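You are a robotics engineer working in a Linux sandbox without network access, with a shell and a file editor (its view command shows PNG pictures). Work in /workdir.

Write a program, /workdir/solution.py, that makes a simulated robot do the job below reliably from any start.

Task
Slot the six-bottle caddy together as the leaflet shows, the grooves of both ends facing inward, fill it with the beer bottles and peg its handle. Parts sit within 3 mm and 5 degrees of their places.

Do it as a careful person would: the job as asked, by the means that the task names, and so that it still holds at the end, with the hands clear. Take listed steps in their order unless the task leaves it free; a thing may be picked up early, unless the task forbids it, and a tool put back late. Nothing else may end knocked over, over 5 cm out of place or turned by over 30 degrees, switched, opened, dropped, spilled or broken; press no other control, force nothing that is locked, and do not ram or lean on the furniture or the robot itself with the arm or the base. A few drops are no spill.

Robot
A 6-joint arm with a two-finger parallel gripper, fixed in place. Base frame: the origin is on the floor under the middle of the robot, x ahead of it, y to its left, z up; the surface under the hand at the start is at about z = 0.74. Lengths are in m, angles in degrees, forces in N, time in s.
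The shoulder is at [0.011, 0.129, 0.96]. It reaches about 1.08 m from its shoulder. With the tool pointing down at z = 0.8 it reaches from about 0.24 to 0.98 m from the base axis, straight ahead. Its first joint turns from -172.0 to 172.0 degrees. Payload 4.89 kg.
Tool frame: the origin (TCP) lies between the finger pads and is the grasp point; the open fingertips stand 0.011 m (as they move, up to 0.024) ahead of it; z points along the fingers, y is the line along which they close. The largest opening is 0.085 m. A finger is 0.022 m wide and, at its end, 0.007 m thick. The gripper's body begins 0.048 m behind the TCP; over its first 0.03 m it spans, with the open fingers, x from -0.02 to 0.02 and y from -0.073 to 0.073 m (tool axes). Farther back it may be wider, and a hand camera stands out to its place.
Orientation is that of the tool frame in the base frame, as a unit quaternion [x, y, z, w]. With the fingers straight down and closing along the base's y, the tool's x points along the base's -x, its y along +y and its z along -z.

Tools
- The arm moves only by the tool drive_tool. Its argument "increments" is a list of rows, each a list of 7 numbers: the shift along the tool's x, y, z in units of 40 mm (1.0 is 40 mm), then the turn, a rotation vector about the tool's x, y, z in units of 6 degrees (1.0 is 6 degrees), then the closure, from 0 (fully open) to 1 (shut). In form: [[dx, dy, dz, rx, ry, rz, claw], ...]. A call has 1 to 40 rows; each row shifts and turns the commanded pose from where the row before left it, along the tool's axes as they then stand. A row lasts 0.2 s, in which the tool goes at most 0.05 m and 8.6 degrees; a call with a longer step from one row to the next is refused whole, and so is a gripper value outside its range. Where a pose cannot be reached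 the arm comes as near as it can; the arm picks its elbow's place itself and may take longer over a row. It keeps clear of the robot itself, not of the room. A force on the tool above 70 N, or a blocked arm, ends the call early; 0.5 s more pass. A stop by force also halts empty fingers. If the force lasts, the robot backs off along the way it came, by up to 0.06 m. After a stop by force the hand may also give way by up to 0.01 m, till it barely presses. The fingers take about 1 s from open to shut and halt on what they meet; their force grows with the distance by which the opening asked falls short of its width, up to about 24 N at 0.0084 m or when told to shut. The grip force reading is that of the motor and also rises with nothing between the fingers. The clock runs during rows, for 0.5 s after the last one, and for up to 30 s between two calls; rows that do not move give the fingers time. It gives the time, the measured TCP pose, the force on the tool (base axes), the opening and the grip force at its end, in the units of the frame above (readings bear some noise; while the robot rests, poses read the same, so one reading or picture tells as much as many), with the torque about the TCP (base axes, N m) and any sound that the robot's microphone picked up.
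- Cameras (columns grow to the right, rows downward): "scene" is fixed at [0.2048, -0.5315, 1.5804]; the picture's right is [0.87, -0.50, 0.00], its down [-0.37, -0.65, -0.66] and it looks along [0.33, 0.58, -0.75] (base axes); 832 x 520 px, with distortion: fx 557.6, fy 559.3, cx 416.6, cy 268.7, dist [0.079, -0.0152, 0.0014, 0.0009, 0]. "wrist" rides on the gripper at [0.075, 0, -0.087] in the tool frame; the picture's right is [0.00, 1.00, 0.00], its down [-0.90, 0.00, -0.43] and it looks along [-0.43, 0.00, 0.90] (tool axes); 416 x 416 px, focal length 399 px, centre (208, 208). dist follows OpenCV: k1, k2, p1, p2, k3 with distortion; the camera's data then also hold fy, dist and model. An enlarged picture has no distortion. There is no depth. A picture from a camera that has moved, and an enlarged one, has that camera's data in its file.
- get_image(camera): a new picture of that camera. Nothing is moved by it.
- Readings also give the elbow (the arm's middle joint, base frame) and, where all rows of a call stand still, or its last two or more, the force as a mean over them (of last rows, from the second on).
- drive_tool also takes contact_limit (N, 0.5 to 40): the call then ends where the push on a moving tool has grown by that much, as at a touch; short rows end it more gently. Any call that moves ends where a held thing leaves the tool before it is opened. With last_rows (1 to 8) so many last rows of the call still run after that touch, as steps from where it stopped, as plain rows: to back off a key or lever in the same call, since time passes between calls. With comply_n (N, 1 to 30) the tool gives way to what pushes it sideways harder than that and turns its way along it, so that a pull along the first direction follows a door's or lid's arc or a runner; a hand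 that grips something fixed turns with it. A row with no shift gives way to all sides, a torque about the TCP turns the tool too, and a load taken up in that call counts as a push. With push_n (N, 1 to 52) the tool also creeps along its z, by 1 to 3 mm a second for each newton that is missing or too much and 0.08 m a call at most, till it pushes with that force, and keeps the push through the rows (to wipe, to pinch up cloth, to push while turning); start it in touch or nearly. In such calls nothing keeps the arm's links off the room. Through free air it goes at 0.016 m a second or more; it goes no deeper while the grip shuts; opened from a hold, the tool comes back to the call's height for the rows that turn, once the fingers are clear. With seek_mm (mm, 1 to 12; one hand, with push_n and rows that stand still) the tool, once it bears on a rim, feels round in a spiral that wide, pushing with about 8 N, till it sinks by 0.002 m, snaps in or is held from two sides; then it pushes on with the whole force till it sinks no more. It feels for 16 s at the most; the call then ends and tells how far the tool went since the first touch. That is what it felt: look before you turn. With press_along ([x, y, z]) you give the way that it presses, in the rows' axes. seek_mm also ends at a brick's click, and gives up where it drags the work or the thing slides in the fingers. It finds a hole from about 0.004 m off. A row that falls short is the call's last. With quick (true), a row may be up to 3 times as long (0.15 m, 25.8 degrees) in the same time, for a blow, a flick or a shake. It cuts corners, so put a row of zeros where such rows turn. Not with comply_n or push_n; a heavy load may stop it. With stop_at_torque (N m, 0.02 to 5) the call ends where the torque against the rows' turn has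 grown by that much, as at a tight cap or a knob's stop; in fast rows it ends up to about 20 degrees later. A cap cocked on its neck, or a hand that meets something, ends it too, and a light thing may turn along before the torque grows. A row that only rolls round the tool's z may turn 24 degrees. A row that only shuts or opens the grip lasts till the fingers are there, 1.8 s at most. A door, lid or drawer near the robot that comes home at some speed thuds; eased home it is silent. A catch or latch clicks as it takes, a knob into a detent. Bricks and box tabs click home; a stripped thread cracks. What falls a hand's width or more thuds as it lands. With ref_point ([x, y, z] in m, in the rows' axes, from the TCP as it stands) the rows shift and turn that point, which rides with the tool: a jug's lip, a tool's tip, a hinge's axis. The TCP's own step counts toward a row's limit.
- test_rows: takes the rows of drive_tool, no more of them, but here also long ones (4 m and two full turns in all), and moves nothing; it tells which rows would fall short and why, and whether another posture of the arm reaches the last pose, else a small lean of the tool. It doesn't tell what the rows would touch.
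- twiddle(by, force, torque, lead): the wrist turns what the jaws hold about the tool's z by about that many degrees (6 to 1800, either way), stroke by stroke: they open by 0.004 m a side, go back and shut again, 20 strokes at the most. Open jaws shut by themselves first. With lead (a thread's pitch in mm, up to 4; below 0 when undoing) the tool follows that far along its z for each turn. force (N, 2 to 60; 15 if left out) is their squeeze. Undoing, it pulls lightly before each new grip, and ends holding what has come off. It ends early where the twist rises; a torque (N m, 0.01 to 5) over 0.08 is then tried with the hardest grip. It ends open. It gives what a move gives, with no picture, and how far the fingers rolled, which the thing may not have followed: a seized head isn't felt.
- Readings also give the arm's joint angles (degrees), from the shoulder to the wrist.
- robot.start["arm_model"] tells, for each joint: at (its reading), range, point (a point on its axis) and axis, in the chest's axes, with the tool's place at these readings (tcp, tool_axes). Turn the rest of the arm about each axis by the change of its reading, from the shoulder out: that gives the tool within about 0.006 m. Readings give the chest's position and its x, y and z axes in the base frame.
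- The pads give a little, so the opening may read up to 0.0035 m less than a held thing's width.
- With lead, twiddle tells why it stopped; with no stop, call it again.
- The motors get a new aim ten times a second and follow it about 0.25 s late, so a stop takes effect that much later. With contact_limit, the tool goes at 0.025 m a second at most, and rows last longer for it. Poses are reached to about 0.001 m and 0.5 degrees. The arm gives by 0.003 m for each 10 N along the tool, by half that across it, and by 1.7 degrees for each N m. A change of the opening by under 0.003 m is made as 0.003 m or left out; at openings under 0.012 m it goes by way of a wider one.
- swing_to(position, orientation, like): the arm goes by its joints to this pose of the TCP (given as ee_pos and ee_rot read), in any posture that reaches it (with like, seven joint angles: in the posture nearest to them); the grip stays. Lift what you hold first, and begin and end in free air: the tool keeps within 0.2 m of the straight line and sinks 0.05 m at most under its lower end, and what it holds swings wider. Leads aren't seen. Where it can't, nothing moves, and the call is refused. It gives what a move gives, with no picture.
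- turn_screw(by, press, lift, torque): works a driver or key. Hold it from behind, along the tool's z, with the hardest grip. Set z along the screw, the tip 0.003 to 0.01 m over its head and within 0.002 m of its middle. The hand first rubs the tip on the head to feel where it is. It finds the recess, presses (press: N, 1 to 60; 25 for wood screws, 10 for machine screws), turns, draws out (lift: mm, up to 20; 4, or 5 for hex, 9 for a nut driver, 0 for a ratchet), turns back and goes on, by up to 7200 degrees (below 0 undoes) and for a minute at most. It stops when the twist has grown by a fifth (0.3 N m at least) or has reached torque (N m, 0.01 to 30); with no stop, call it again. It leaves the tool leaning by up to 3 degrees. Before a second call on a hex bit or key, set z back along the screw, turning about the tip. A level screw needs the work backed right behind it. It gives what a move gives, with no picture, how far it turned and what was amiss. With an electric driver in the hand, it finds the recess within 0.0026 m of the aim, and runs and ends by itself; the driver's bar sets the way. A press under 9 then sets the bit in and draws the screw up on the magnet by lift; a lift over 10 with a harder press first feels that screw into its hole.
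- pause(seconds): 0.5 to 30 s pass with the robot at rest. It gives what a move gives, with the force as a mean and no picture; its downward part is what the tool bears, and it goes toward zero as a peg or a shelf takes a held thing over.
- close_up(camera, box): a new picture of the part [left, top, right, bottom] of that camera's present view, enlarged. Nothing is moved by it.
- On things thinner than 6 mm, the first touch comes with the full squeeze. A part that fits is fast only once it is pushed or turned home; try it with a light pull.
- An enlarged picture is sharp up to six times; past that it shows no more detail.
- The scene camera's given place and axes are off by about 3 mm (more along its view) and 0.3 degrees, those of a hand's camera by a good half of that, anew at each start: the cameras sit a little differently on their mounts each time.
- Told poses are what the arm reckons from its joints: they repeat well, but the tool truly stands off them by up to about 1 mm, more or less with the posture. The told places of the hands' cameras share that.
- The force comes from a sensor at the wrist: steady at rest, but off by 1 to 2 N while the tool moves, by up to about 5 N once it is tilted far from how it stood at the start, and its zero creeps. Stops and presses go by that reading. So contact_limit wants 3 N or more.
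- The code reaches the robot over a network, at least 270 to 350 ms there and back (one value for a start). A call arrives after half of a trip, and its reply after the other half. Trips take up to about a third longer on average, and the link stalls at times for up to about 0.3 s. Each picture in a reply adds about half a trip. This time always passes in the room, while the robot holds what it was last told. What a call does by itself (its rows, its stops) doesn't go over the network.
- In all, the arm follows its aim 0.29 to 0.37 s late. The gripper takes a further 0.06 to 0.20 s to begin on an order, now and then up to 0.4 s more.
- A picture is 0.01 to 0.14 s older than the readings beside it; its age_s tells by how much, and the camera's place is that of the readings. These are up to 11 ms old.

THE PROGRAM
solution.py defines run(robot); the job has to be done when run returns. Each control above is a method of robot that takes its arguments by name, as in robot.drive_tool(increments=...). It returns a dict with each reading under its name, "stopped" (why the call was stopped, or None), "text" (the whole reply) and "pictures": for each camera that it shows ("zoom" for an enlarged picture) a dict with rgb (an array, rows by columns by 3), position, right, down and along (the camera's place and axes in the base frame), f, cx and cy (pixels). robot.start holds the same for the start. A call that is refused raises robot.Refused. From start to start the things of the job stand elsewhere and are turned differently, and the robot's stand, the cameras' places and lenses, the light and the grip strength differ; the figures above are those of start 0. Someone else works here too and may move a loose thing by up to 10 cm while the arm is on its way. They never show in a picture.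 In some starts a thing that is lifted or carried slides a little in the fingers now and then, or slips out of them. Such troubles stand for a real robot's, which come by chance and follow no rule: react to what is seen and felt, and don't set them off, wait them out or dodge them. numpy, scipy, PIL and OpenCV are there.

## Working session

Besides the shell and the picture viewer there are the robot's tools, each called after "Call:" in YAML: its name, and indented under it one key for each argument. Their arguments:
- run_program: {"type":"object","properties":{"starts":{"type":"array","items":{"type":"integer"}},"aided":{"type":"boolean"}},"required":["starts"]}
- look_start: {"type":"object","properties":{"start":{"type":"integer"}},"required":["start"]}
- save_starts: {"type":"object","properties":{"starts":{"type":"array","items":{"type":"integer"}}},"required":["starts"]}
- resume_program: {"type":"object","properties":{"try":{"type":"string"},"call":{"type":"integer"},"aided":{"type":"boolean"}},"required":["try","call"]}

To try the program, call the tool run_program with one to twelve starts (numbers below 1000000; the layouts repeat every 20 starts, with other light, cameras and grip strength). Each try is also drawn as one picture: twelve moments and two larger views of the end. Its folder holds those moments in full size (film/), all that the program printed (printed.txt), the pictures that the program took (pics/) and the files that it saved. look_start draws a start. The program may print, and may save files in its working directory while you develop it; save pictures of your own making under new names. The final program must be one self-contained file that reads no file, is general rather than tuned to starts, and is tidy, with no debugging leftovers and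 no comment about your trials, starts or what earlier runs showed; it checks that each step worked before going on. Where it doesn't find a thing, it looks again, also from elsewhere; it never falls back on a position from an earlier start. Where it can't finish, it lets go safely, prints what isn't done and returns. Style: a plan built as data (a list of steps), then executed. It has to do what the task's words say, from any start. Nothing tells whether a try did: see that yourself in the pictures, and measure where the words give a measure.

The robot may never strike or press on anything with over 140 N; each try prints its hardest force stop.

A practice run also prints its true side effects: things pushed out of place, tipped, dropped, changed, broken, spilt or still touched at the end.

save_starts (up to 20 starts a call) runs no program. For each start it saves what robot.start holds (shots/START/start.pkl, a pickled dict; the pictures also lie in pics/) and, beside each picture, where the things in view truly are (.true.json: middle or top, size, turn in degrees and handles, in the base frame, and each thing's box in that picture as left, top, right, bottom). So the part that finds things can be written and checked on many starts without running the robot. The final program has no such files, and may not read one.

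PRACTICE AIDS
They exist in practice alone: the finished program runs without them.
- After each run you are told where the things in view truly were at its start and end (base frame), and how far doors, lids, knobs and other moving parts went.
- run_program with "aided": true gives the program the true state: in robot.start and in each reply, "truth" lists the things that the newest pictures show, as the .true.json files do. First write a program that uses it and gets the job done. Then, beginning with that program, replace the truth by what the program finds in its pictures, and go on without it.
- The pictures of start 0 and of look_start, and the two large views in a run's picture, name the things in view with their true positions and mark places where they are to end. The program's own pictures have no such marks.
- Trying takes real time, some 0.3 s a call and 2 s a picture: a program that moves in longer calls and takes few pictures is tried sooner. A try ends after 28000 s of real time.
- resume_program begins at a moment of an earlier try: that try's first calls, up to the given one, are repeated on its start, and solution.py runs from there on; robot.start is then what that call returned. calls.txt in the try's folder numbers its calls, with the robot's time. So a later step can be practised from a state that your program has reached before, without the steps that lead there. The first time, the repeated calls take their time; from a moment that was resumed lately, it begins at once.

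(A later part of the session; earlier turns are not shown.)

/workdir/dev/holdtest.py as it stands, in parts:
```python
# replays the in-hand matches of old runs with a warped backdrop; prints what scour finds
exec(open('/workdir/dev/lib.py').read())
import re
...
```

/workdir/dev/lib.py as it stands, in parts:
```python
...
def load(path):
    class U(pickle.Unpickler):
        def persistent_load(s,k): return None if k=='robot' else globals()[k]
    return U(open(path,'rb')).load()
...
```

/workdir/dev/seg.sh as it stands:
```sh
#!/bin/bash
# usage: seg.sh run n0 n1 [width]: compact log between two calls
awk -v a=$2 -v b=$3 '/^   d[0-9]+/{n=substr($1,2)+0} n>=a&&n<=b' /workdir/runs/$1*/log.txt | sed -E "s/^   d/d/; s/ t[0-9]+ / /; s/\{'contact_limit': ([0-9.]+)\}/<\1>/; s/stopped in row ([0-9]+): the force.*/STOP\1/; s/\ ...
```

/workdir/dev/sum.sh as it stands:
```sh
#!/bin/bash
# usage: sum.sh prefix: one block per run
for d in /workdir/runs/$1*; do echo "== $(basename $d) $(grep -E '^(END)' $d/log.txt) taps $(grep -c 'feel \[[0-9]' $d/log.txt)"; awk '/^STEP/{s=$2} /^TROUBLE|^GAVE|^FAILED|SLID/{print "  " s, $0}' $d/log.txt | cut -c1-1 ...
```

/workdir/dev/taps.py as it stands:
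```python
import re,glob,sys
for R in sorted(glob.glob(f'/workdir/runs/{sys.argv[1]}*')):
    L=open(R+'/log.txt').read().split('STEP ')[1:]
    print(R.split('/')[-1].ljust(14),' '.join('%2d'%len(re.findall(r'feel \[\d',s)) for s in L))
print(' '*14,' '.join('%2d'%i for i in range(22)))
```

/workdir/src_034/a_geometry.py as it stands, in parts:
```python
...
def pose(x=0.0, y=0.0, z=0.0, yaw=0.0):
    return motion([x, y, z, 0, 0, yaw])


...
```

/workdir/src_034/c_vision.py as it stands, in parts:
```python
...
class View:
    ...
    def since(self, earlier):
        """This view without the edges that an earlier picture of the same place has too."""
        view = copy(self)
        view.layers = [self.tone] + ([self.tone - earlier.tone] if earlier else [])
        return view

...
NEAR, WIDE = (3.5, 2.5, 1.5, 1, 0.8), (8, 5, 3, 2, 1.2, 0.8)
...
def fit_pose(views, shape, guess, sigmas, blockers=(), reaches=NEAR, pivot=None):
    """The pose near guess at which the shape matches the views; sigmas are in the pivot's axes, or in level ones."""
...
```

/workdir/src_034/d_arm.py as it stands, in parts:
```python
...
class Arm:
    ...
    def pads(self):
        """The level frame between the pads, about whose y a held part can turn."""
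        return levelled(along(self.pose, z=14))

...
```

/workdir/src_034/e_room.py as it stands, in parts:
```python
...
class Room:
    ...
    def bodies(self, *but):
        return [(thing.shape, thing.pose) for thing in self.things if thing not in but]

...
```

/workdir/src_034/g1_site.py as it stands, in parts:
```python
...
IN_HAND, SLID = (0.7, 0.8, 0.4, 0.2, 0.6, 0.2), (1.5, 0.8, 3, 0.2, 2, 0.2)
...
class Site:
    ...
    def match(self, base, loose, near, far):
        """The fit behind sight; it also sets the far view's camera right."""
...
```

```bash
cd /workdir; dev/sum.sh 035 6; python3 dev/taps.py 035; dev/seg.sh 035_start97 55 80 200 | head -40
```

```text
== 035_start102 END call 746 real 1497 cpu 110 taps 9
  4   SLID 128  [-1.82  0.7   3.59]
  7   SLID 205 show [-0.66  1.84  1.87]
  7   SLID 208  [-0.98  0.07  3.09]
  17   SLID 549  [ 0.53  6.45 -0.62]
  18   SLID 590  [ 4.57 -0.09  2.07]
  18   SLID 627  [-2.09  1.83  0.8 ]
== 035_start104 END call 796 real 1604 cpu 132 taps 4
  11   SLID 359  [ 0.84  1.5  -1.29]
  19 TROUBLE 678 Trouble('the handle and the ends do not sit in their places')
  21 TROUBLE 748 Missing('the peg is not where it was')
== 035_start106 END call 652 real 1191 cpu 79 taps 0
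  14   SLID 481  [ 2.87 -4.66 -1.03]
  14 TROUBLE 487 Trouble('the bottle caught on its way')
  14   SLID 493 show [-2.9   4.72  0.85]
  14   SLID 507  [ 2.67 -4.33 -0.93]
  14 TROUBLE 514 Trouble('the bottle caught on its way')
  14   SLID 520 show [-2.66  4.33  0.79]
== 035_start108 END call 686 real 1319 cpu 112 taps 1
== 035_start92 END call 741 real 1496 cpu 106 taps 5
== 035_start93 END call 731 real 1431 cpu 106 taps 2
  5   SLID 155 show [-1.4   2.53 -0.98]
  21 TROUBLE 671 Missing('the peg is not where it was')
  21 TROUBLE 689 Awkward('no way to bring the peg to its place')
== 035_start94 END call 669 real 1333 cpu 113 taps 6
  1   SLID 42 show [ 0.58  9.02 -0.14]
  4   SLID 131 show [-0.6   0.57  2.23]
  7 TROUBLE 227 Missing('the maple slat slipped out of the fingers')
  7 TROUBLE 243 Missing('the fingers missed the maple slat')
  7   SLID 264 show [ 0.02  2.54 -0.17]
  11 TROUBLE 414 Missing('the short divider slipped out of the fingers')
== 035_start95 END call 704 real 1297 cpu 100 taps 1
== 035_start96 END call 693 real 1283 cpu 102 taps 2
== 035_start97 END call 316 real 797 cpu 207 taps 0
  2 TROUBLE 62 Missing('the end is not where it was')
  2 TROUBLE 133 Trouble('the end was not found again')
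  2 TROUBLE 140 Missing('the end is not where it was')
  2 TROUBLE 219 Trouble('the end was not found again')
  2 TROUBLE 226 Missing('the end is not where it was')
  2 TROUBLE 309 Trouble('the end was not found again')
== 035_start98 END call 891 real 1860 cpu 185 taps 1
  19 TROUBLE 665 Trouble('the handle and the ends do not sit in their places')
  19 TROUBLE 702 Trouble('the handle and the ends do not sit in their places')
  19 TROUBLE 740 Trouble('the handle and the ends do not sit in their places')
  19 TROUBLE 777 Trouble('the handle and the ends do not sit in their places')
  19 TROUBLE 815 Trouble('the handle and the ends do not sit in their places')
  19 TROUBLE 854 Trouble('the handle and the ends do not sit in their places')
== 035_start99 END call 754 real 1486 cpu 121 taps 4
  2   SLID 66 show [ 0.62  4.73 -0.33]
  3   SLID 95  [ 1.54 -3.44 -1.64]
  6 TROUBLE 179 Missing('the red slat slipped out of the fingers')
035_start102    0  0  0  1  0  0  0  0  1  1  0  0  0  0  0  0  0  0  6  0  0  0
035_start104    0  0  0  0  0  0  0  0  0  1  0  2  0  0  0  0  0  0  0  0  1  0
035_start106    0  0  0  0  0  0  0  0  0  0  0  0  0  0  0
035_start108    0  0  0  0  0  0  0  0  0  1  0  0  0  0  0  0  0  0  0  0  0  0
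035_start92     0  0  0  0  0  0  0  0  0  0  0  0  0  0  0  0  0  0  0  2  0  3
035_start93     0  0  0  0  0  0  0  1  0  0  1  0  0  0  0  0  0  0  0  0  0  0
035_start94     0  1  0  0  0  0  0  0  0  1  4  0
035_start95     0  0  1  0  0  0  0  0  0  0  0  0  0  0  0  0  0  0  0  0  0  0
035_start96     0  0  0  0  0  0  0  0  0  1  0  0  0  0  0  0  0  0  0  0  0  1
035_start97     0  0  0
035_start98     0  0  1  0  0  0  0  0  0  0  0  0  0  0  0  0  0  0  0  0
035_start99     0  0  0  0  0  0  0  0  0  0  0  0  0  0  0  0  0  0  0  4  0  0
                0  1  2  3  4  5  6  7  8  9 10 11 12 13 14 15 16 17 18 19 20 21
d55 r1 [636.4 294.4 942.7] F [0. 0.4 0.3] M [0.02 0. 0.01] w34.3 
d56 r6 [635.7 294.5 987.7] F [-0.4 0.4 -0.2] M [-0. -0. -0.] w34.3 
 fit [57, 58] [-0.1 -0. -0.01 0. 0.01 -0.04] [0.21 -0.26 -0.01 -0.01 0.02 -0.07] sup [0.98 0.99 0.86 0.89] [184 442 118 378] 0.2s
 placed [-0.09 0.16 0.12 0. 0.04 -0.04] floor [643.12 191.8 758.64 -0. 0.01 94.03]
STEP 2 end call 58 real 157 cpu 22
 choose [511.53 -24.41 760.65] grip [1] roll 160
d59 r37 [510.8 -24.3 988.8] F [-0.6 0.2 0.3] M [-0.02 0.01 0.01] w34.3 
 fit [60, 61] [-0.02 0.12 0.41 -0.01 0. 0.04] sup [0.73 0.52] [89 553] 0.1s
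 fit [60, 61] [-0.02 0.12 0.42 -0.01 -0. 0.04] sup [0.76 0.51] [88 553] 0.2s
 fit [62] [0.74 -0.58 0. 0. 0. -0.43] sup [0.28] [118] 0.0s
TROUBLE 62 Missing('the end is not where it was')
d65 r1 [510.8 -24.3 988.9] F [-0.5 0.3 0.2] M [-0.03 -0.01 0.] w34.3 
d66 r40 [495.4 -142.2 1169.2] F [-0.5 0. -0.8] M [0. 0.01 0.01] w34.3 
d67 r3 [493.4 -149.5 1169.5] F [-0.4 0.2 -0.6] M [0.02 0.01 -0.] w34.3 
 fit [68, 69] sup [0.47 0.57] [369 508] 0.1s
 fit [68, 69] sup [0.37 0.59] [393 455] 0.1s
 fit [68, 69] sup [0.47 0.56] [369 508] 0.1s
 fit [68, 69] sup [0.38 0.54] [369 507] 0.1s
d70 r12 [491.9 -57.7 1125.6] F [-0.1 0.1 0.2] M [-0.01 -0.04 0.01] w34.3 
d72 r24 [492.1 10. 1125.4] F [-0.4 0.1 -0.3] M [-0.01 0.01 -0.] w34.3 
 confirm [71, 73] [513.25 29.58 793.87 14.09 16.09 -88.87] [0.76 0.33] [0. 0.04]
d74 r17 [470. -24. 1034.4] F [-0.7 0.4 0.2] M [0.01 0.01 0.] w34.3 
 fit [75] [-0.06 -2.11 0.21 0. 0. -0.37] sup [0.39] [79] 0.1s
 fit [75] [0.69 0.96 -0.14 0. 0. 0.65] sup [0.36] [62] 0.0s
 fit [75] [0.39 -1.77 0.2 0. 0. -0.48] sup [0.46] [46] 0.1s
 fit [75] [0.99 0.83 -0.09 0. 0. 0.91] sup [0.56] [64] 0.1s
 fit [75] [0.6 -0.3 -0.04 0. 0. -0.6] sup [0.41] [94] 0.1s
 fit [75] [1.17 0.57 0.02 0. 0. 0.87] sup [0.49] [65] 0.0s
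 fit [75] [-1.12 -0.53 0.1 0. 0. -1.53] sup [0.26] [61] 0.0s
 fit [75] [0.11 0.11 -0. 0. 0. 0.32] sup [0.39] [107] 0.0s
d76 r14 [530. -9.9 1120.5] F [-0.2 0.5 -0.2] M [-0.02 -0. -0.01] w34.3 
d78 r24 [529.5 58.1 1120.2] F [-0.9 0.5 -0.3] M [0. -0.02 -0.] w34.3 
 confirm [77, 79] [552.65 20.79 755.49 0. 0. 107.78] [0.37 0.37] [0.03 0.05]
d80 r18 [387.5 -8. 1034.6] F [-0.6 0.2 -0.3] M [0.02 -0. 0.01] w34.3 
 fit [81] [-1.05 1.64 -0.19 0. 0. 0.12] sup [0.27] [59] 0.0s
 fit [81] [-2.58 3.54 -0.25 0. 0. -0.76] sup [0.34] [69] 0.0s
 fit [81] [0.41 0.7 -0.08 0. 0. 0.17] sup [0.44] [80] 0.0s
 fit [81] [-0.82 0.6 -0.07 0. 0. 0.32] sup [0.31] [66] 0.0s
 fit [81] [-0.38 0.19 -0.05 0. 0. 0.4] sup [0.36] [61] 0.0s
 fit [81] [-0.21 1.34 -0.2 0. 0. -0.1] sup [0.5] [91] 0.0s
```

```bash
cd /workdir; awk '/^STEP 1 /{exit} 1' runs/035_start97/log.txt | grep -v "^   d" | cut -c1-150; head -20 runs/035_start97/order.txt | tr '\n' ' '; cat dev/lib.py
```

```text
STEP 0 find the parts call 0 real 0 cpu 0
  fit [2, 4, 6] [0.9  1.13 3.83 0.   0.   0.08] sup [0.   0.93 0.91] [  0 202 100] 0.1s
  fit [2, 4, 6] [0.82 0.17 3.81 0.   0.   3.06] sup [0.   0.93 0.91] [  0 202 100] 0.1s
  fit [2, 4, 6] [-0.69 -0.71 -1.02  0.    0.    0.57] sup [0.   0.34 0.28] [  0 198 100] 0.1s
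  fit [2, 4, 6] [ 0.29  0.25 -0.51  0.    0.   -0.96] sup [0.   0.33 0.38] [  0 199 102] 0.1s
  fit [2, 4, 6] [-1.28 -0.65  4.75  0.    0.   -0.47] sup [0.   0.64 0.75] [  0  30 495] 0.2s
  fit [2, 4, 6] [-2.24 -1.32  4.01  0.    0.    0.82] sup [0.   0.25 0.51] [  0  61 496] 0.2s
  fit [2, 4, 6] [-0.59 -0.13  2.06  0.    0.   -0.15] sup [0.   0.2  0.53] [  0  16 485] 0.1s
  fit [2, 4, 6] [-3.15 -0.23  4.02  0.    0.   -0.19] sup [0.   0.26 0.51] [  0  61 494] 0.1s
  fit [2, 4, 6] [-0.3  -0.9  -1.11  0.    0.    0.  ] sup [0.6  0.52 0.  ] [236 240   0] 0.3s
  fit [2, 4, 6] [1.67 0.82 3.99 0.   0.   0.1 ] sup [0.53 0.77 0.  ] [344 106   0] 0.1s
  fit [2, 4, 6] [ 1.35 -0.23 -1.72  0.    0.   -0.26] sup [0.   0.32 0.42] [  0 367 194] 0.2s
  fit [2, 4, 6] [-0.28  0.75 -0.41  0.    0.   -0.19] sup [0.4  0.38 0.47] [  6 288 126] 0.1s
  fit [8, 10, 12, 14, 16, 18, 20, 22] [-0.15 -0.54  0.65 -0.01 -0.02 -0.03] [ 0.59 -0.77  2.78  0.03  0.   -0.02] sup [0.8  0.99 0.99 0.99 0.99 0.99 0
  fit [25] [-1.51 -0.33 -2.71  0.03 -0.14 -0.16] sup [0.99] [542] 0.1s
  fit [27, 28] sup [0.74 0.85] [464 579] 0.1s
  fit [27, 28] sup [0.55 0.68] [499 557] 0.1s
  fit [27, 28] sup [0.66 0.69] [474 545] 0.1s
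  fit [27, 28] sup [0.72 0.84] [458 579] 0.1s
  fit [30, 31] sup [0.47 0.53] [417 508] 0.1s
  fit [30, 31] sup [0.4  0.56] [425 455] 0.1s
  fit [30, 31] sup [0.38 0.44] [403 425] 0.1s
  fit [30, 31] sup [0.47 0.54] [417 508] 0.1s
2 4 6 8 10 12 14 16 18 20 22 25 27 28 30 31 34 35 36 38 import glob,pickle,sys,time,json
exec(''.join(open(f).read() for f in sorted(glob.glob('/workdir/src/[a-h]*.py'))))
np.set_printoptions(precision=2,suppress=True,linewidth=170)
def toolpose(r):
    T=np.eye(4); T[:3,:3]=Rotation.from_quat(r['ee_rot']).as_matrix(); T[:3,3]=np.array(r['ee_pos'])*1000; return T
def draw(view,bodies,k=2,blockers=()):
    im=cv2.resize(view.rgb,None,fx=k,fy=k,interpolation=cv2.INTER_CUBIC)
    for shape,T in bodies:
        px=visible_edges(view,shape,T,list(blockers))[1]
        for p in px: cv2.circle(im,(int((p[0]*k-.5)*16),int((p[1]*k-.5)*16)),12,(0,255,0),-1,cv2.LINE_AA,4)
    return im
def write(n,im): cv2.imwrite('/workdir/view/'+n+'.png',np.ascontiguousarray(im[...,::-1]))
def grid(ims,c):
    ims=list(ims)
    while len(ims)%c: ims.append(np.zeros_like(ims[0]))
    return np.vstack([np.hstack(ims[i:i+c]) for i in range(0,len(ims),c)])
def _setstate(s,d): s.__dict__.update(d); s.tone=cv2.GaussianBlur(np.sqrt(s.rgb.astype(np.float32)+8),(0,0),0.7); s.layers=[s.tone]
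View.__setstate__=_setstate
def load(path):
    class U(pickle.Unpickler):
        def persistent_load(s,k): return None if k=='robot' else globals()[k]
    return U(open(path,'rb')).load()
def pictures(run):
    R=glob.glob(f'/workdir/runs/{run}*')[0]
    order=[int(l) for l in open(R+'/order.txt')]
    return dict(zip(order[::-1],sorted(glob.glob(R+'/pics/*.png'),key=lambda f:int(f.split('/')[-1].split('_')[0]))[::-1]))
def getview(path,fix=None):
    d=json.load(open(path[:-4]+'.json')); d['rgb']=cv2.imread(path)[...,::-1].copy(); v=View(d)
    if fix is not None: v.camera=v.told@fix
    return v
```

```bash
cd /workdir; python3 dev/show.py 035_start97 2 4 30 31
```

```text
(no output)
```

View /workdir/view/p.png

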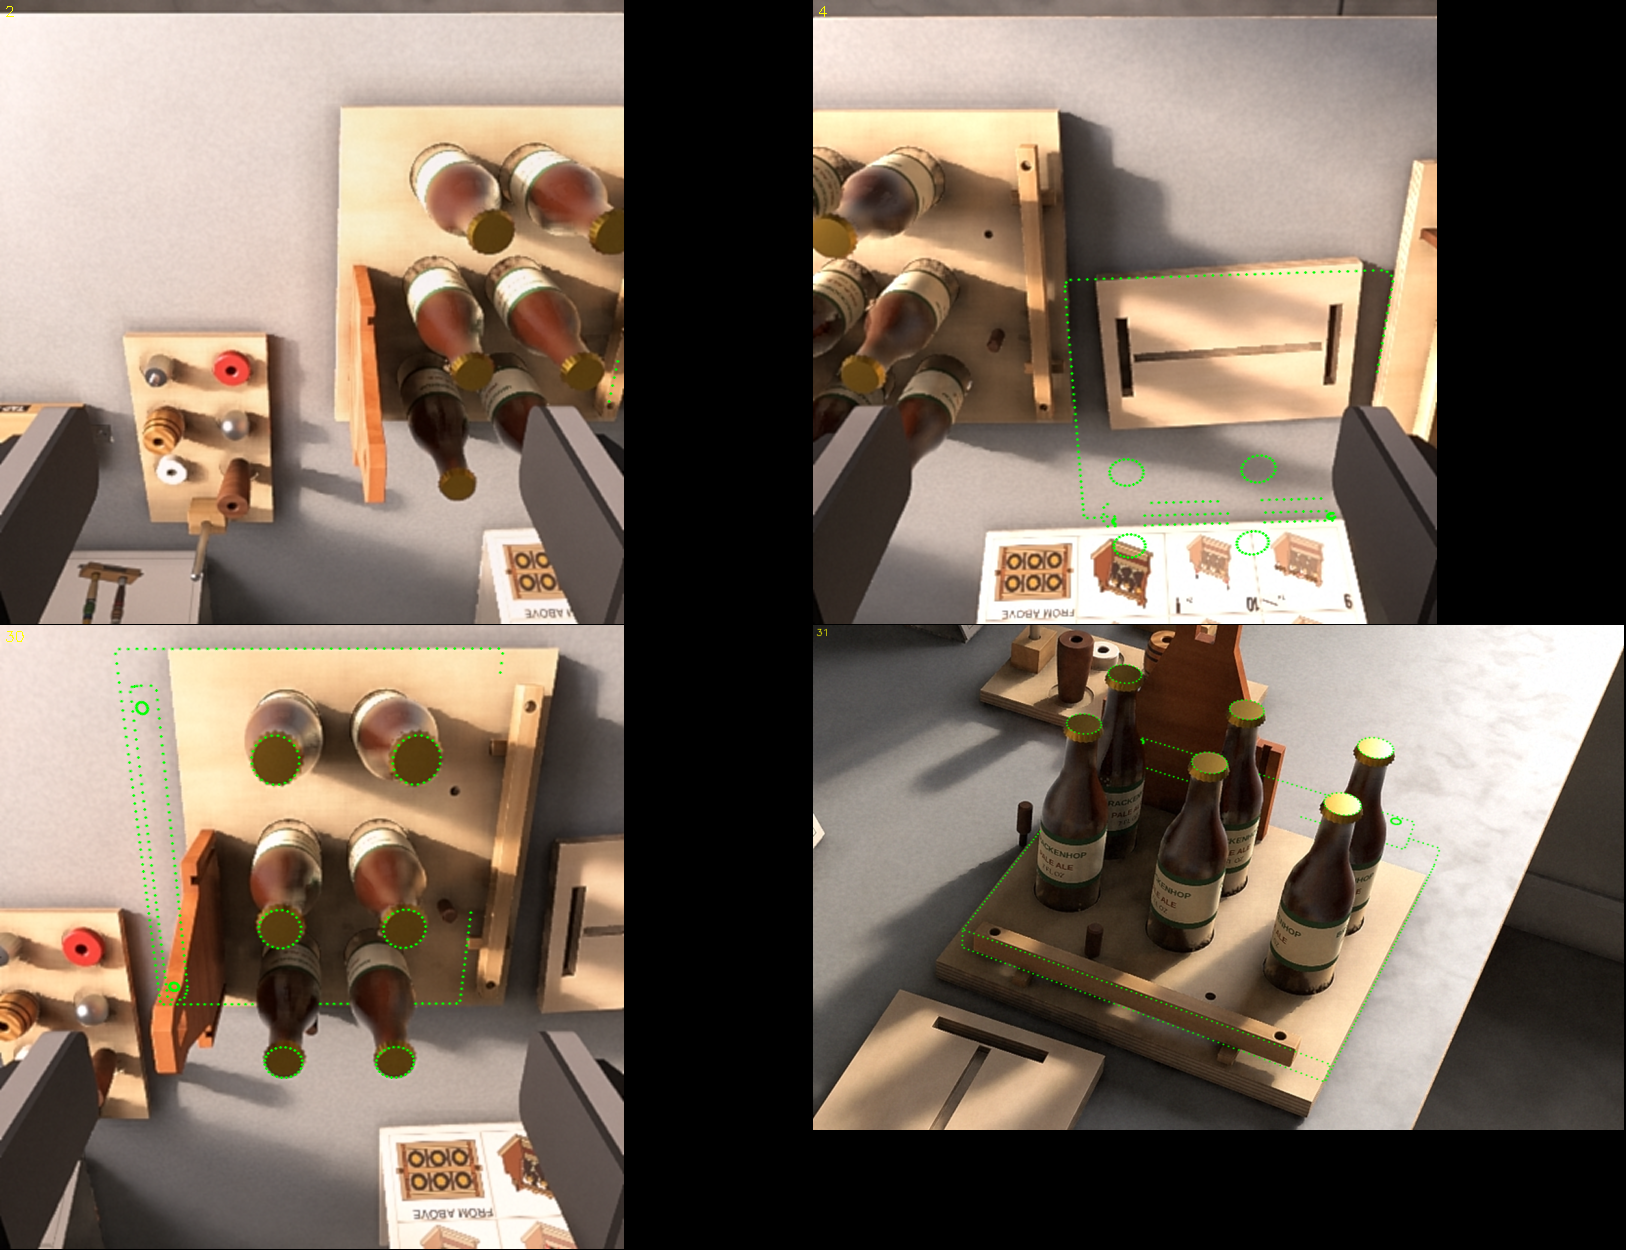

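```bash
cd /workdir; for d in runs/034* runs/035*; do awk '/^STEP 1 /{exit} 1' $d/log.txt | grep -E "^  fit \[[0-9]+, [0-9]+\] sup" | python3 -c "
import sys,re
o={}
for l in sys.stdin:
    m=re.match(r'  fit (\[.*?\]) sup \[(.*?)\] \[(.*?)\]',l); s=list(map(float,m[2].split())); n=list(map(float,m[3].split()))
    o.setdefault(m[1],[]).append(sum(a*b for a,b in zip(s,n))/sum(n))
print('$(basename $d|cut -c10-)',*['%.2f'%max(v) for v in o.values()],end=' | ')"; done; echo; dev/seg.sh 035_start106 468 492 190
```

```text
80 0.87 0.59 | 81 0.77 0.62 | 82 0.83 0.60 | 83 0.85 0.68 | 84 0.79 0.64 | 85 0.79 0.67 | 86 0.79 0.58 | 87 0.79 0.64 | 88 0.82 0.54 | 89 0.71 0.67 | 90 0.76 0.65 | 91 0.85 0.70 | 102 0.83 0.67 | 104 0.71 0.65 | 106 0.80 0.63 | 108 0.70 0.60 | 92 0.84 0.74 | 93 0.86 0.69 | 94 0.60 0.69 | 95 0.89 0.62 | 96 0.79 0.72 | 97 0.80 0.51 | 98 0.89 0.62 | 99 0.86 0.63 | 
d469 r3 [646.3 129.7 1108.] F [0.7 0.4 -3.7] M [-0.01 -0.01 0.02] w25.5 
 fit [470, 471] [-0.11 -0.3 0.58 -0.01 -0.02 -0.03] [0.01 0.01 0.02 -0.01 -0.03 0.] sup [0.85 0.96 0.91 0.71] [445 654 179 81] 0.2s
d472 r6 [645.2 128.7 1095.6] F [0.4 -0.1 -4.] M [0.01 -0.01 0.03] w25.5 
 align 472 [-0.33 -0.29 -0.16]
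d473 r2 [645.1 129. 1087.9] F [0.1 0.6 -4.] M [-0. 0.01 0.01] w25.5 
d474 r2 [645.4 128.8 1082.] F [0.2 0.3 -4.2] M [0.01 -0. 0.01] w25.5 
 feel [] level 165.0 left 156.2 miss [-0.14 -0.19 156.24] felt [0. 0. 0. 0. 0. 0.]
d475 r17 [645.6 128.6 1013.6] F [-0.1 -0.1 -4.4] M [0.01 0.01 0.02] w25.5 <4.0> 
 advance 89.0 -> 87.8
 fit [476, 477] [-0.27 -0.19 0.04 -0.01 -0.02 -0.12] [0.08 0.05 0.08 0.06 0. -0.] sup [0.88 0.97 0.86 0.6] [380 622 178 45] 0.2s
 align 477 [-0.04 -0.5 -0.62]
d478 r2 [645.7 128.4 1006.6] F [0.8 0.3 -4.2] M [0.01 0. 0.02] w25.5 
d479 r2 [645.7 128.5 1000.6] F [0.4 0.8 -3.5] M [0.02 0.02 0.01] w25.5 
 feel [] level 84.0 left 75.4 miss [-0.04 -0.42 75.43] felt [0. 0. 0. 0. 0. 0.]
d480 r17 [646.6 128.1 932.2] F [0.8 0.1 -3.5] M [0.02 0. 0.03] w25.5 <4.0> 
 advance 8.0 -> 7.0
 fit [481, 482] [0.58 0.11 0.26 -0.01 -0.01 -0.05] [0.17 0.05 0.14 0.05 -0.08 -0.] sup [0.82 0.95 0.83 0.58] [408 613 160 16] 0.3s
 SLID 481 [2.87 -4.66 -1.03]
 fit [481, 482] [0.09 0.03 0.33 -0. -0.01 -0.03] [-0.02 -0.01 -0.02 0.01 -0.01 -0.] sup [0.83 0.95 0.9 0.59] [407 610 152 17] 0.2s
d483 r5 [648.7 129.8 928.7] F [0.7 0.7 -3.8] M [-0.01 -0.03 0.02] w25.5 
d485 r4 [650. 129.2 928.9] F [1. 0.6 -4.4] M [-0. -0.02 0.01] w25.5 
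 align 485 [0.17 -0.11 0.21]
 feel [] level 3.0 left 8.2 miss [0.17 -0.11 8.21] felt [0. 0. 0. 0. 0. 0.]
d486 r9 [650.1 129.3 926.5] F [0.2 0.1 -2.5] M [0.02 -0.02 0.02] w25.5 <8> STOP4
d487 r8 [650.1 129.3 926.5] F [0.1 0.6 -2.8] M [0.02 -0.02 0.02] w25.5 <8> STOP4
TROUBLE 487 Trouble('the bottle caught on its way')
d490 r40 [651.9 129.3 1046.4] F [0. -0.3 -4.5] M [-0. -0.03 0.] w25.5 
d491 r19 [652.5 129.4 1103.8] F [0.3 0.5 -4.2] M [-0.01 -0.02 0.02] w25.5 
d492 r3 [648.9 129.3 1143.3] F [0.3 0.8 -3.9] M [-0.02 -0.01 0.02] w25.5 
 fit [493, 494] [-0.62 0.33 0.42 -0.01 -0.03 0.2] [-0.01 -0.01 -0.08 0.01 -0.09 0.] sup [0.86 0.96 0.66 0.51] [429 654 171 81] 0.2s
 SLID 493 show [-2.9 4.72 0.85]
 fit [493, 494] [-0.01 0. 0.43 -0. -0.02 -0.] [0.01 0. 0.01 -0.01 0. -0.] sup [0.85 0.96 0.85 0.8] [430 654 179 81] 0.2s
```

```bash
cd /workdir; cat > /tmp/gains.py <<'E'
exec(open('/workdir/dev/lib.py').read())
import re,os
def log(*a): pass
for R in sorted(glob.glob('/workdir/runs/03[45]*')):
    step=0
    for l in open(R+'/log.txt'):
        if l.startswith('STEP'): step=int(l.split()[1])
        m=re.match(r'  (SLID|rehold) (\d+) (show)?\s*(\[.*\])',l)
        if not m or m[3]: continue
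        n=int(m[2])
        # the pickle holds the last match call for that picture: the state after the new hold was taken
        job,(base,loose,near,far)=load(f'{R}/match{n}.pkl')
        part=job.load[0]; pads=job.arm.pads(); views=(near,far.since(job.backdrop)); others=job.room.bodies(part)
        now=fit_pose(views,part.shape,part.pose,IN_HAND,others,NEAR[-1:],pads)
        new=fit_pose(views,part.shape,job.arm.pose@job.gripped,IN_HAND,others,NEAR[-1:],pads)
        print(R.split('_start')[1].rjust(3),step,n,part.kind.name[:9].ljust(9),m[4].replace('  ',' '),'near %.0f'%((new.agreed-new.shown-now.agreed+now.shown)[0]),'far %.0f'%(new.agreed[1]-now.agreed[1]),'shown',now.shown.astype(int),'sup',now.agreed/(now.shown+3),new.agreed/(new.shown+3))
E
OMP_NUM_THREADS=1 python3 /tmp/gains.py
```

```text
 81 2 90 end       [-4.9  5.92 1.89] near 16 far 18 shown [130 200] sup [0.81 0.75] [0.93 0.82]
 81 2 108 end       [ 0.23 -4.76 1.87] near 25 far 0 shown [115 203] sup [0.71 0.88] [0.9 0.9]
 81 3 150 maple sla [-1.13 2.23 3.6 ] near 2 far 53 shown [87 96] sup [0.94 0.33] [0.97 0.85]
 82 18 580 handle    [1.53 2.61 2.13] near 23 far 24 shown [204  73] sup [0.72 0.43] [0.82 0.78]
 82 18 593 handle    [-1.29 0.92 0.06] near -4 far 18 shown [117  77] sup [0.97 0.72] [0.94 0.94]
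 83 15 492 bottle    [ 0.85 -1.1 -0.14] near 12 far 4 shown [147  30] sup [0.74 0.79] [0.82 0.88]
 85 4 138 maple sla [-1.14 1.56 3.71] near 4 far 60 shown [ 82 139] sup [0.92 0.5 ] [0.97 0.92]
 85 7 234 maple sla [-0.64 0.77 1.95] near 0 far 60 shown [85 87] sup [0.97 0.27] [0.97 0.93]
 86 13 412 bottle    [ 0.49 -0.6 -0.15] near 4 far 9 shown [164  30] sup [0.77 0.67] [0.79 0.91]
 88 15 469 bottle    [ 0.7 -1.04 -0.24] near 16 far -1 shown [145  34] sup [0.76 0.7 ] [0.87 0.68]
 89 8 279 maple sla [-0.86 -1.01 2.91] near 2 far 37 shown [74 79] sup [0.91 0.51] [0.94 0.96]
102 4 128 maple sla [-1.82 0.7  3.59] near -5 far 37 shown [75 75] sup [0.96 0.47] [0.9  0.95]
102 7 208 maple sla [-0.98 0.07 3.09] near 1 far 31 shown [86 68] sup [0.93 0.45] [0.95 0.94]
102 17 549 bottle    [ 0.53 6.45 -0.62] near 10 far 24 shown [160  63] sup [0.82 0.49] [0.9  0.85]
102 18 590 handle    [ 4.57 -0.09 2.07] near 21 far 4 shown [181  63] sup [0.76 0.34] [0.88 0.57]
102 18 627 handle    [-2.09 1.83 0.8 ] near -0 far 7 shown [193  43] sup [0.94 0.76] [0.94 0.89]
104 11 359 short div [ 0.84 1.5 -1.29] near -2 far 28 shown [92 41] sup [0.97 0.16] [0.94 0.81]
106 9 298 long divi [0.  0.91 0.56] near -2 far 23 shown [135 124] sup [0.9  0.78] [0.89 0.96]
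106 14 481 bottle    [ 2.87 -4.66 -1.03] near 11 far 6 shown [160  14] sup [0.84 0.41] [0.9  0.61]
106 14 507 bottle    [ 2.67 -4.33 -0.93] near 11 far 5 shown [163  15] sup [0.84 0.39] [0.9  0.59]
106 14 534 bottle    [ 3.08 -5.13 -1.12] near 11 far 6 shown [159  14] sup [0.85 0.29] [0.91 0.52]
106 14 560 bottle    [ 3.11 -5.19 -1.14] near 11 far 3 shown [159  15] sup [0.85 0.48] [0.91 0.52]
106 14 587 bottle    [ 3.04 -5.14 -1.14] near 5 far 6 shown [160  14] sup [0.85 0.29] [0.87 0.5 ]
106 14 619 bottle    [ 2.78 -4.48 -0.99] near 11 far 8 shown [161  14] sup [0.83 0.29] [0.89 0.63]
106 14 646 bottle    [ 3.04 -5.05 -1.1 ] near 13 far 4 shown [160  15] sup [0.84 0.33] [0.92 0.46]
108 15 485 bottle    [ 0.75 -1.15 -0.28] near 11 far 1 shown [145  36] sup [0.71 0.83] [0.78 0.89]
 98 9 282 long divi [ 0.33 -0.23 -0.72] near 1 far 26 shown [129 121] sup [0.93 0.58] [0.93 0.79]
 99 3 95 maple sla [ 1.54 -3.44 -1.64] near 4 far 9 shown [85 44] sup [0.92 0.74] [0.96 0.94]
 99 13 416 bottle    [ 0.54 -0.72 -0.16] near 21 far -3 shown [153  47] sup [0.76 0.74] [0.89 0.68]
```

```bash
cd /workdir; ls; wc -l src/*.py; df -h /workdir | tail -1; cat src/a_geometry.py src/b_shapes.py
```

```text
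__pycache__
dev
pics
runs
shots
solution.py
src
src_030
src_031
src_034
src_old1
src_v1
start0
view
   73 src/a_geometry.py
  211 src/b_shapes.py
  300 src/c_vision.py
  156 src/d_arm.py
  101 src/e_room.py
   78 src/f_parts.py
  313 src/g1_site.py
  420 src/g2_job.py
   53 src/h_plan.py
 1705 total
/dev/vda        252G   15G   67G  18% /
"""Builds the six-bottle caddy, fills it and pegs its handle.

Lengths are in mm and angles in degrees; a pose is a 4 x 4 matrix.
"""
from copy import copy
from dataclasses import dataclass
from functools import lru_cache
from itertools import islice, product

import cv2
import numpy as np
from numpy.linalg import inv as inverse
from scipy.spatial import ConvexHull
from scipy.spatial.transform import Rotation


# ---------------------------------------------------------------- poses

def pose(x=0.0, y=0.0, z=0.0, yaw=0.0):
    return motion([x, y, z, 0, 0, yaw])


def motion(v):
    """The pose of a shift v[:3] and a rotation vector v[3:]."""
    T = np.eye(4)
    T[:3, :3] = cv2.Rodrigues(np.radians(np.array(v[3:6], float)))[0]
    T[:3, 3] = v[:3]
    return T


def vector(T):
    return np.r_[T[:3, 3], Rotation.from_matrix(T[:3, :3]).as_rotvec(degrees=True)]


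def apply(T, points):
    return np.asarray(points, float) @ T[:3, :3].T + T[:3, 3]


def shifted(T, shift):
    moved = T.copy()
    moved[:3, 3] += shift
    return moved


def along(T, x=0.0, y=0.0, z=0.0):
    """T shifted along its own axes."""
    return T @ pose(x, y, z)


def heading(T):
    return np.degrees(np.arctan2(T[1, 0], T[0, 0]))


def levelled(T):
    return pose(*T[:3, 3], heading(T))


def about_frame(frame, v):
    """The motion v, given in that frame, as one in the base frame."""
    return frame @ motion(v) @ inverse(frame)


def unit(v):
    return v / np.linalg.norm(v, axis=-1, keepdims=True)


def first(pair):
    return pair[0]


UP = np.array([0.0, 0.0, 1.0])


# ---------------------------------------------------------------- shapes

ROUNDING = 1.2


class Shape:
    """Straight edges and round sections about z to look for, and convex solids that block and hide.

    An edge is its two end points and, on a box, the normals of its two faces scaled by their widths.
    """

    def __init__(self):
        self.edges, self.tubes, self.solids = [], [], []
        self.skin = np.zeros((0, 3))

    def line(self, *points):
        self.edges += [np.array([a, b, (0, 0, 0), (0, 0, 0)], float) for a, b in zip(points, points[1:])]
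        return self

    def loop(self, *points):
        return self.line(*points, points[0])

    def rim(self, xs, ys, z):
        return self.loop((xs[0], ys[0], z), (xs[1], ys[0], z), (xs[1], ys[1], z), (xs[0], ys[1], z))

    def ring(self, radius, z, x=0.0, y=0.0):
        return self.loop(*(circle(radius * 1.005, z, 24) + [x, y, 0]))

    def solid(self, points):
        hull = ConvexHull(points)
        self.solids.append(np.unique(hull.equations.round(6), axis=0))
        sides = hull.points[np.concatenate([hull.simplices[:, pair] for pair in ([0, 1], [1, 2], [2, 0])])]
        skin = np.concatenate([self.skin, hull.points, spaced(sides, 7.0)[0]])
        self.skin = skin[np.unique(np.floor(skin / 6), axis=0, return_index=True)[1]]
        return self

    def block(self, xs, ys, zs):
        return self.solid(list(product(xs, ys, zs)))

    def box(self, xs, ys, zs):
        """A block with its twelve edges."""
        spans = np.array([xs, ys, zs], float)
        sizes = np.diff(spans)[:, 0]
        for (run, a, b), i, j in product(((0, 1, 2), (1, 2, 0), (2, 0, 1)), (0, 1), (0, 1)):
            edge = np.zeros((4, 3))
            edge[:2, run], edge[:2, a], edge[:2, b] = spans[run], spans[a, i], spans[b, j]
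            edge[2, a], edge[3, b] = (2 * i - 1) * sizes[b], (2 * j - 1) * sizes[a]
            self.edges.append(edge)
        return self.block(xs, ys, zs)

    def tube(self, low, high, outlined=True):
        """A round section between two (radius, z) pairs."""
        if outlined:
            self.tubes.append((low, high))
        return self.solid(np.concatenate([circle(*low, 12), circle(*high, 12)]))

    def add(self, other, T):
        self.edges += [np.r_[apply(T, edge[:2]), edge[2:] @ T[:3, :3].T] for edge in other.edges]
        self.solids += [planes @ inverse(T) for planes in other.solids]
        self.skin = np.concatenate([self.skin, apply(T, other.skin)])
        return self

    def outline(self, spacing, eye):
        """Points, with tangents, along the edges and the round sections' outlines as seen from eye.

        A box's edges are rounded; those that lie within its outline count only between two well-seen faces.
        """
        edges = np.reshape(self.edges, (-1, 4, 3))
        plain = ~edges[:, 2].any(1)
        ends, faces = edges[~plain, :2], edges[~plain, 2:]
        widths = np.einsum("efk,ek->ef", faces, unit(eye - ends.mean(1)))
        outer = widths.prod(1) < 0
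        shares = np.where(outer[:, None], np.abs(widths / np.linalg.norm(faces, axis=2))[:, ::-1], 1)
        inset = ROUNDING * np.einsum("ef,efk->ek", 1 - unit(shares), unit(faces))
        edges = [*edges[plain, :2], *(ends - inset[:, None])[outer | (widths.min(1) > 9)]]
        for low, high in self.tubes:
            slope = (high[0] - low[0]) / (high[1] - low[1])
            share = (low[0] + slope * (eye[2] - low[1])) / max(np.hypot(*eye[:2]), 1e-6)
            if abs(share) < 0.9:
                for a in np.arctan2(eye[1], eye[0]) + np.arccos(share) * np.array([-1, 1]):
                    edges.append(np.array([(r * np.cos(a), r * np.sin(a), z) for r, z in (low, high)]))
        return spaced(np.array(edges), spacing)


def spaced(edges, spacing):
    """Points along the edges, their tangents, and how many points share the edge of each."""
    spans = edges[:, 1] - edges[:, 0]
    counts = np.maximum(1, (np.linalg.norm(spans, axis=1) / spacing).astype(int))
    index = np.repeat(np.arange(len(edges)), counts)
    share = (np.arange(len(index)) - np.repeat(np.cumsum(counts) - counts, counts) + 0.5) / counts[index]
    return edges[index, 0] + share[:, None] * spans[index], unit(spans)[index], counts[index]


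def circle(radius, z, count):
    turn = np.arange(count) * 2 * np.pi / count
    return np.column_stack([radius * np.cos(turn), radius * np.sin(turn), np.full(count, z)])


def about(half, middle=0.0):
    return middle - half, middle + half


TABLE_Z, FLOOR_Z, TRAY_Z = 740.0, 758.0, 760.0
END_X, GROOVE_Y, NOTCH_X, PEG_X = 102.3, 65.75, 33.6, 116.3
TENON, SHOULDER, HOLE_Z, END_TOP = 15.0, 90.0, 178.0, 203.0
HANDLE_HALF, HANDLE_HEIGHT = 130.3, 19.6


def floor_shape():
    """Origin: the middle of the top face; x runs from end to end."""
    shape = Shape().rim(about(123.1), about(85), 0).block(about(123), about(85), (-18, 0))
    for x in (-END_X, END_X):
        shape.rim(about(6.2, x), about(45.3), 0)
    return shape.rim(about(93.5), about(4.85), 0)


def end_shape():
    """Origin: where the tenon meets the board; the grooves face +x."""
    shape, t = Shape(), 5.8
    half = [(56, SHOULDER), (25, 165.7), (25, 191.8), (14.8, END_TOP)]
    profile = half + [(-y, z) for y, z in half[::-1]]
    for x in (-t, t):
        shape.line(*[(x, y, z) for y, z in profile])
        shape.loop(*[(x, y * 8.05, HOLE_Z + z * 10.7) for y, z in ((-1, -1), (1, -1), (1, 1), (-1, 1))])
    for side in (-1, 1):
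        near, far = side * (GROOVE_Y - 3.55), side * (GROOVE_Y + 3.55)
        top = [(-t, side * 56), (-t, side * 79), (t, side * 79), (t, far), (0.5, far), (0.5, near), (t, near),
               (t, side * 56)]
        shape.line(*[(x, y, SHOULDER) for x, y in top])
        for x, y in top[1:4] + top[6:7]:
            shape.line((x, y, 0), (x, y, SHOULDER))
        shape.line((-t, side * 14.8, END_TOP), (t, side * 14.8, END_TOP))
    shape.block(about(t), about(79), (0, SHOULDER)).block(about(t), about(45), (-TENON, 0))
    shape.solid([(x, y, z) for x in (-t, t) for y, z in profile[:2] + profile[-2:]])
    return shape.solid([(x, y, z) for x in (-t, t) for y, z in profile[1:-1]])


def slat_shape():
    """Origin: the middle of the top edge; its rounding shows as a line just short of each end."""
    shape = Shape().box(about(100.4), about(2.85), (-28, 0))
    for x in about(99.5):
        shape.line((x, -2.2, 0), (x, 2.2, 0))
    return shape


def long_divider_shape():
    """Origin: the middle of the top edge; the notches open upward."""
    shape, ys = Shape().box(about(92.7), about(4.35), (-66, 0)), about(4.35)
    for x in (*about(5.3, -NOTCH_X), *about(5.3, NOTCH_X)):
        shape.line((x, ys[0], -30), (x, ys[0], 0), (x, ys[1], 0), (x, ys[1], -30))
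    return shape


def handle_shape():
    """Origin: the middle of the top face."""
    shape = Shape().box(about(HANDLE_HALF), about(7.3), (-HANDLE_HEIGHT, 0))
    return shape.ring(4.05, 0, -PEG_X).ring(4.05, 0, PEG_X)


def bottle_shape():
    """Origin: the middle of the cap's top."""
    shape = Shape().ring(12.9, 0).ring(26.5, -163.5).tube((14.6, -6), (12.8, 0), False)
    profile = [(26.4, -166), (26.4, -85), (23.4, -67), (15.2, -48), (13.2, -33), (11.5, -6)]
    for low, high in zip(profile, profile[1:]):
        shape.tube(low, high)
    return shape


def peg_shape():
    """Origin: the middle of the head's top."""
    shape = Shape().ring(5.1, 0).tube((6.5, -1.5), (5.1, 0), False)
    return shape.tube((6.5, -28), (6.5, -1.5)).tube((3.5, -43.5), (3.5, -28))


FLOOR, END, SLAT, LONG_DIVIDER = floor_shape(), end_shape(), slat_shape(), long_divider_shape()
HANDLE, BOTTLE, PEG = handle_shape(), bottle_shape(), peg_shape()
SHORT_DIVIDER = Shape().box(about(61.1), about(4.35), (-60, 0))
TRAY = Shape().box(about(154), about(144), (TABLE_Z - TRAY_Z, 0))
TABLE = Shape().block((330, 1500), about(1200), (-40, 0))


def fingertip(opening):
    """How far the fingertips stand ahead of the TCP."""
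    return float(np.interp(opening, [0, 15, 30, 45, 60, 85], [24, 23.8, 22.8, 21, 18.2, 11]))


@lru_cache(maxsize=None)
def fingers(opening, margin=0.0):
    """The fingers and their links in the tool frame."""
    shape, gap, tip = Shape(), opening / 2 - margin / 2, fingertip(opening) + margin
    wide, back = np.interp(opening, [10, 40, 85], [64, 68, 69]), np.interp(opening, [10, 40, 85], [-64, -72, -87])
    finger = [(gap, tip), (gap + 7.5 + margin, tip), (gap + 13 + margin, tip - 14), (gap + 13 + margin, tip - 40),
              (gap, tip - 40)]
    inner = [(gap, tip - 37), (gap + 17, tip - 37), (gap + 17, tip - 48), (20, -80), (6, -80), (6, -58)]
    outer = [(gap + 15, tip - 37), (gap + 33, tip - 41), (gap + 34, tip - 47), (wide, back + 3), (wide, back - 7),
             (30, -95), (gap + 10, tip - 50)]
    for side, (half, profile) in product((-1, 1), ((11, finger), (19.5, inner), (14, outer))):
        shape.solid([(x, side * y, z) for x in about(half + margin) for y, z in profile])
    return shape


def palm_shape():
    """The gripper's body with its camera, in the tool frame."""
    shape = Shape().block(about(20), about(42), (-85, -48)).tube((40, -200), (40, -76), False)
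    shape.block((-59, -35), about(22), (-122, -78)).block((30, 85), about(7), (-130, -98))
    return shape.block((58, 103), about(15), (-118, -73))


PALM = palm_shape()
```

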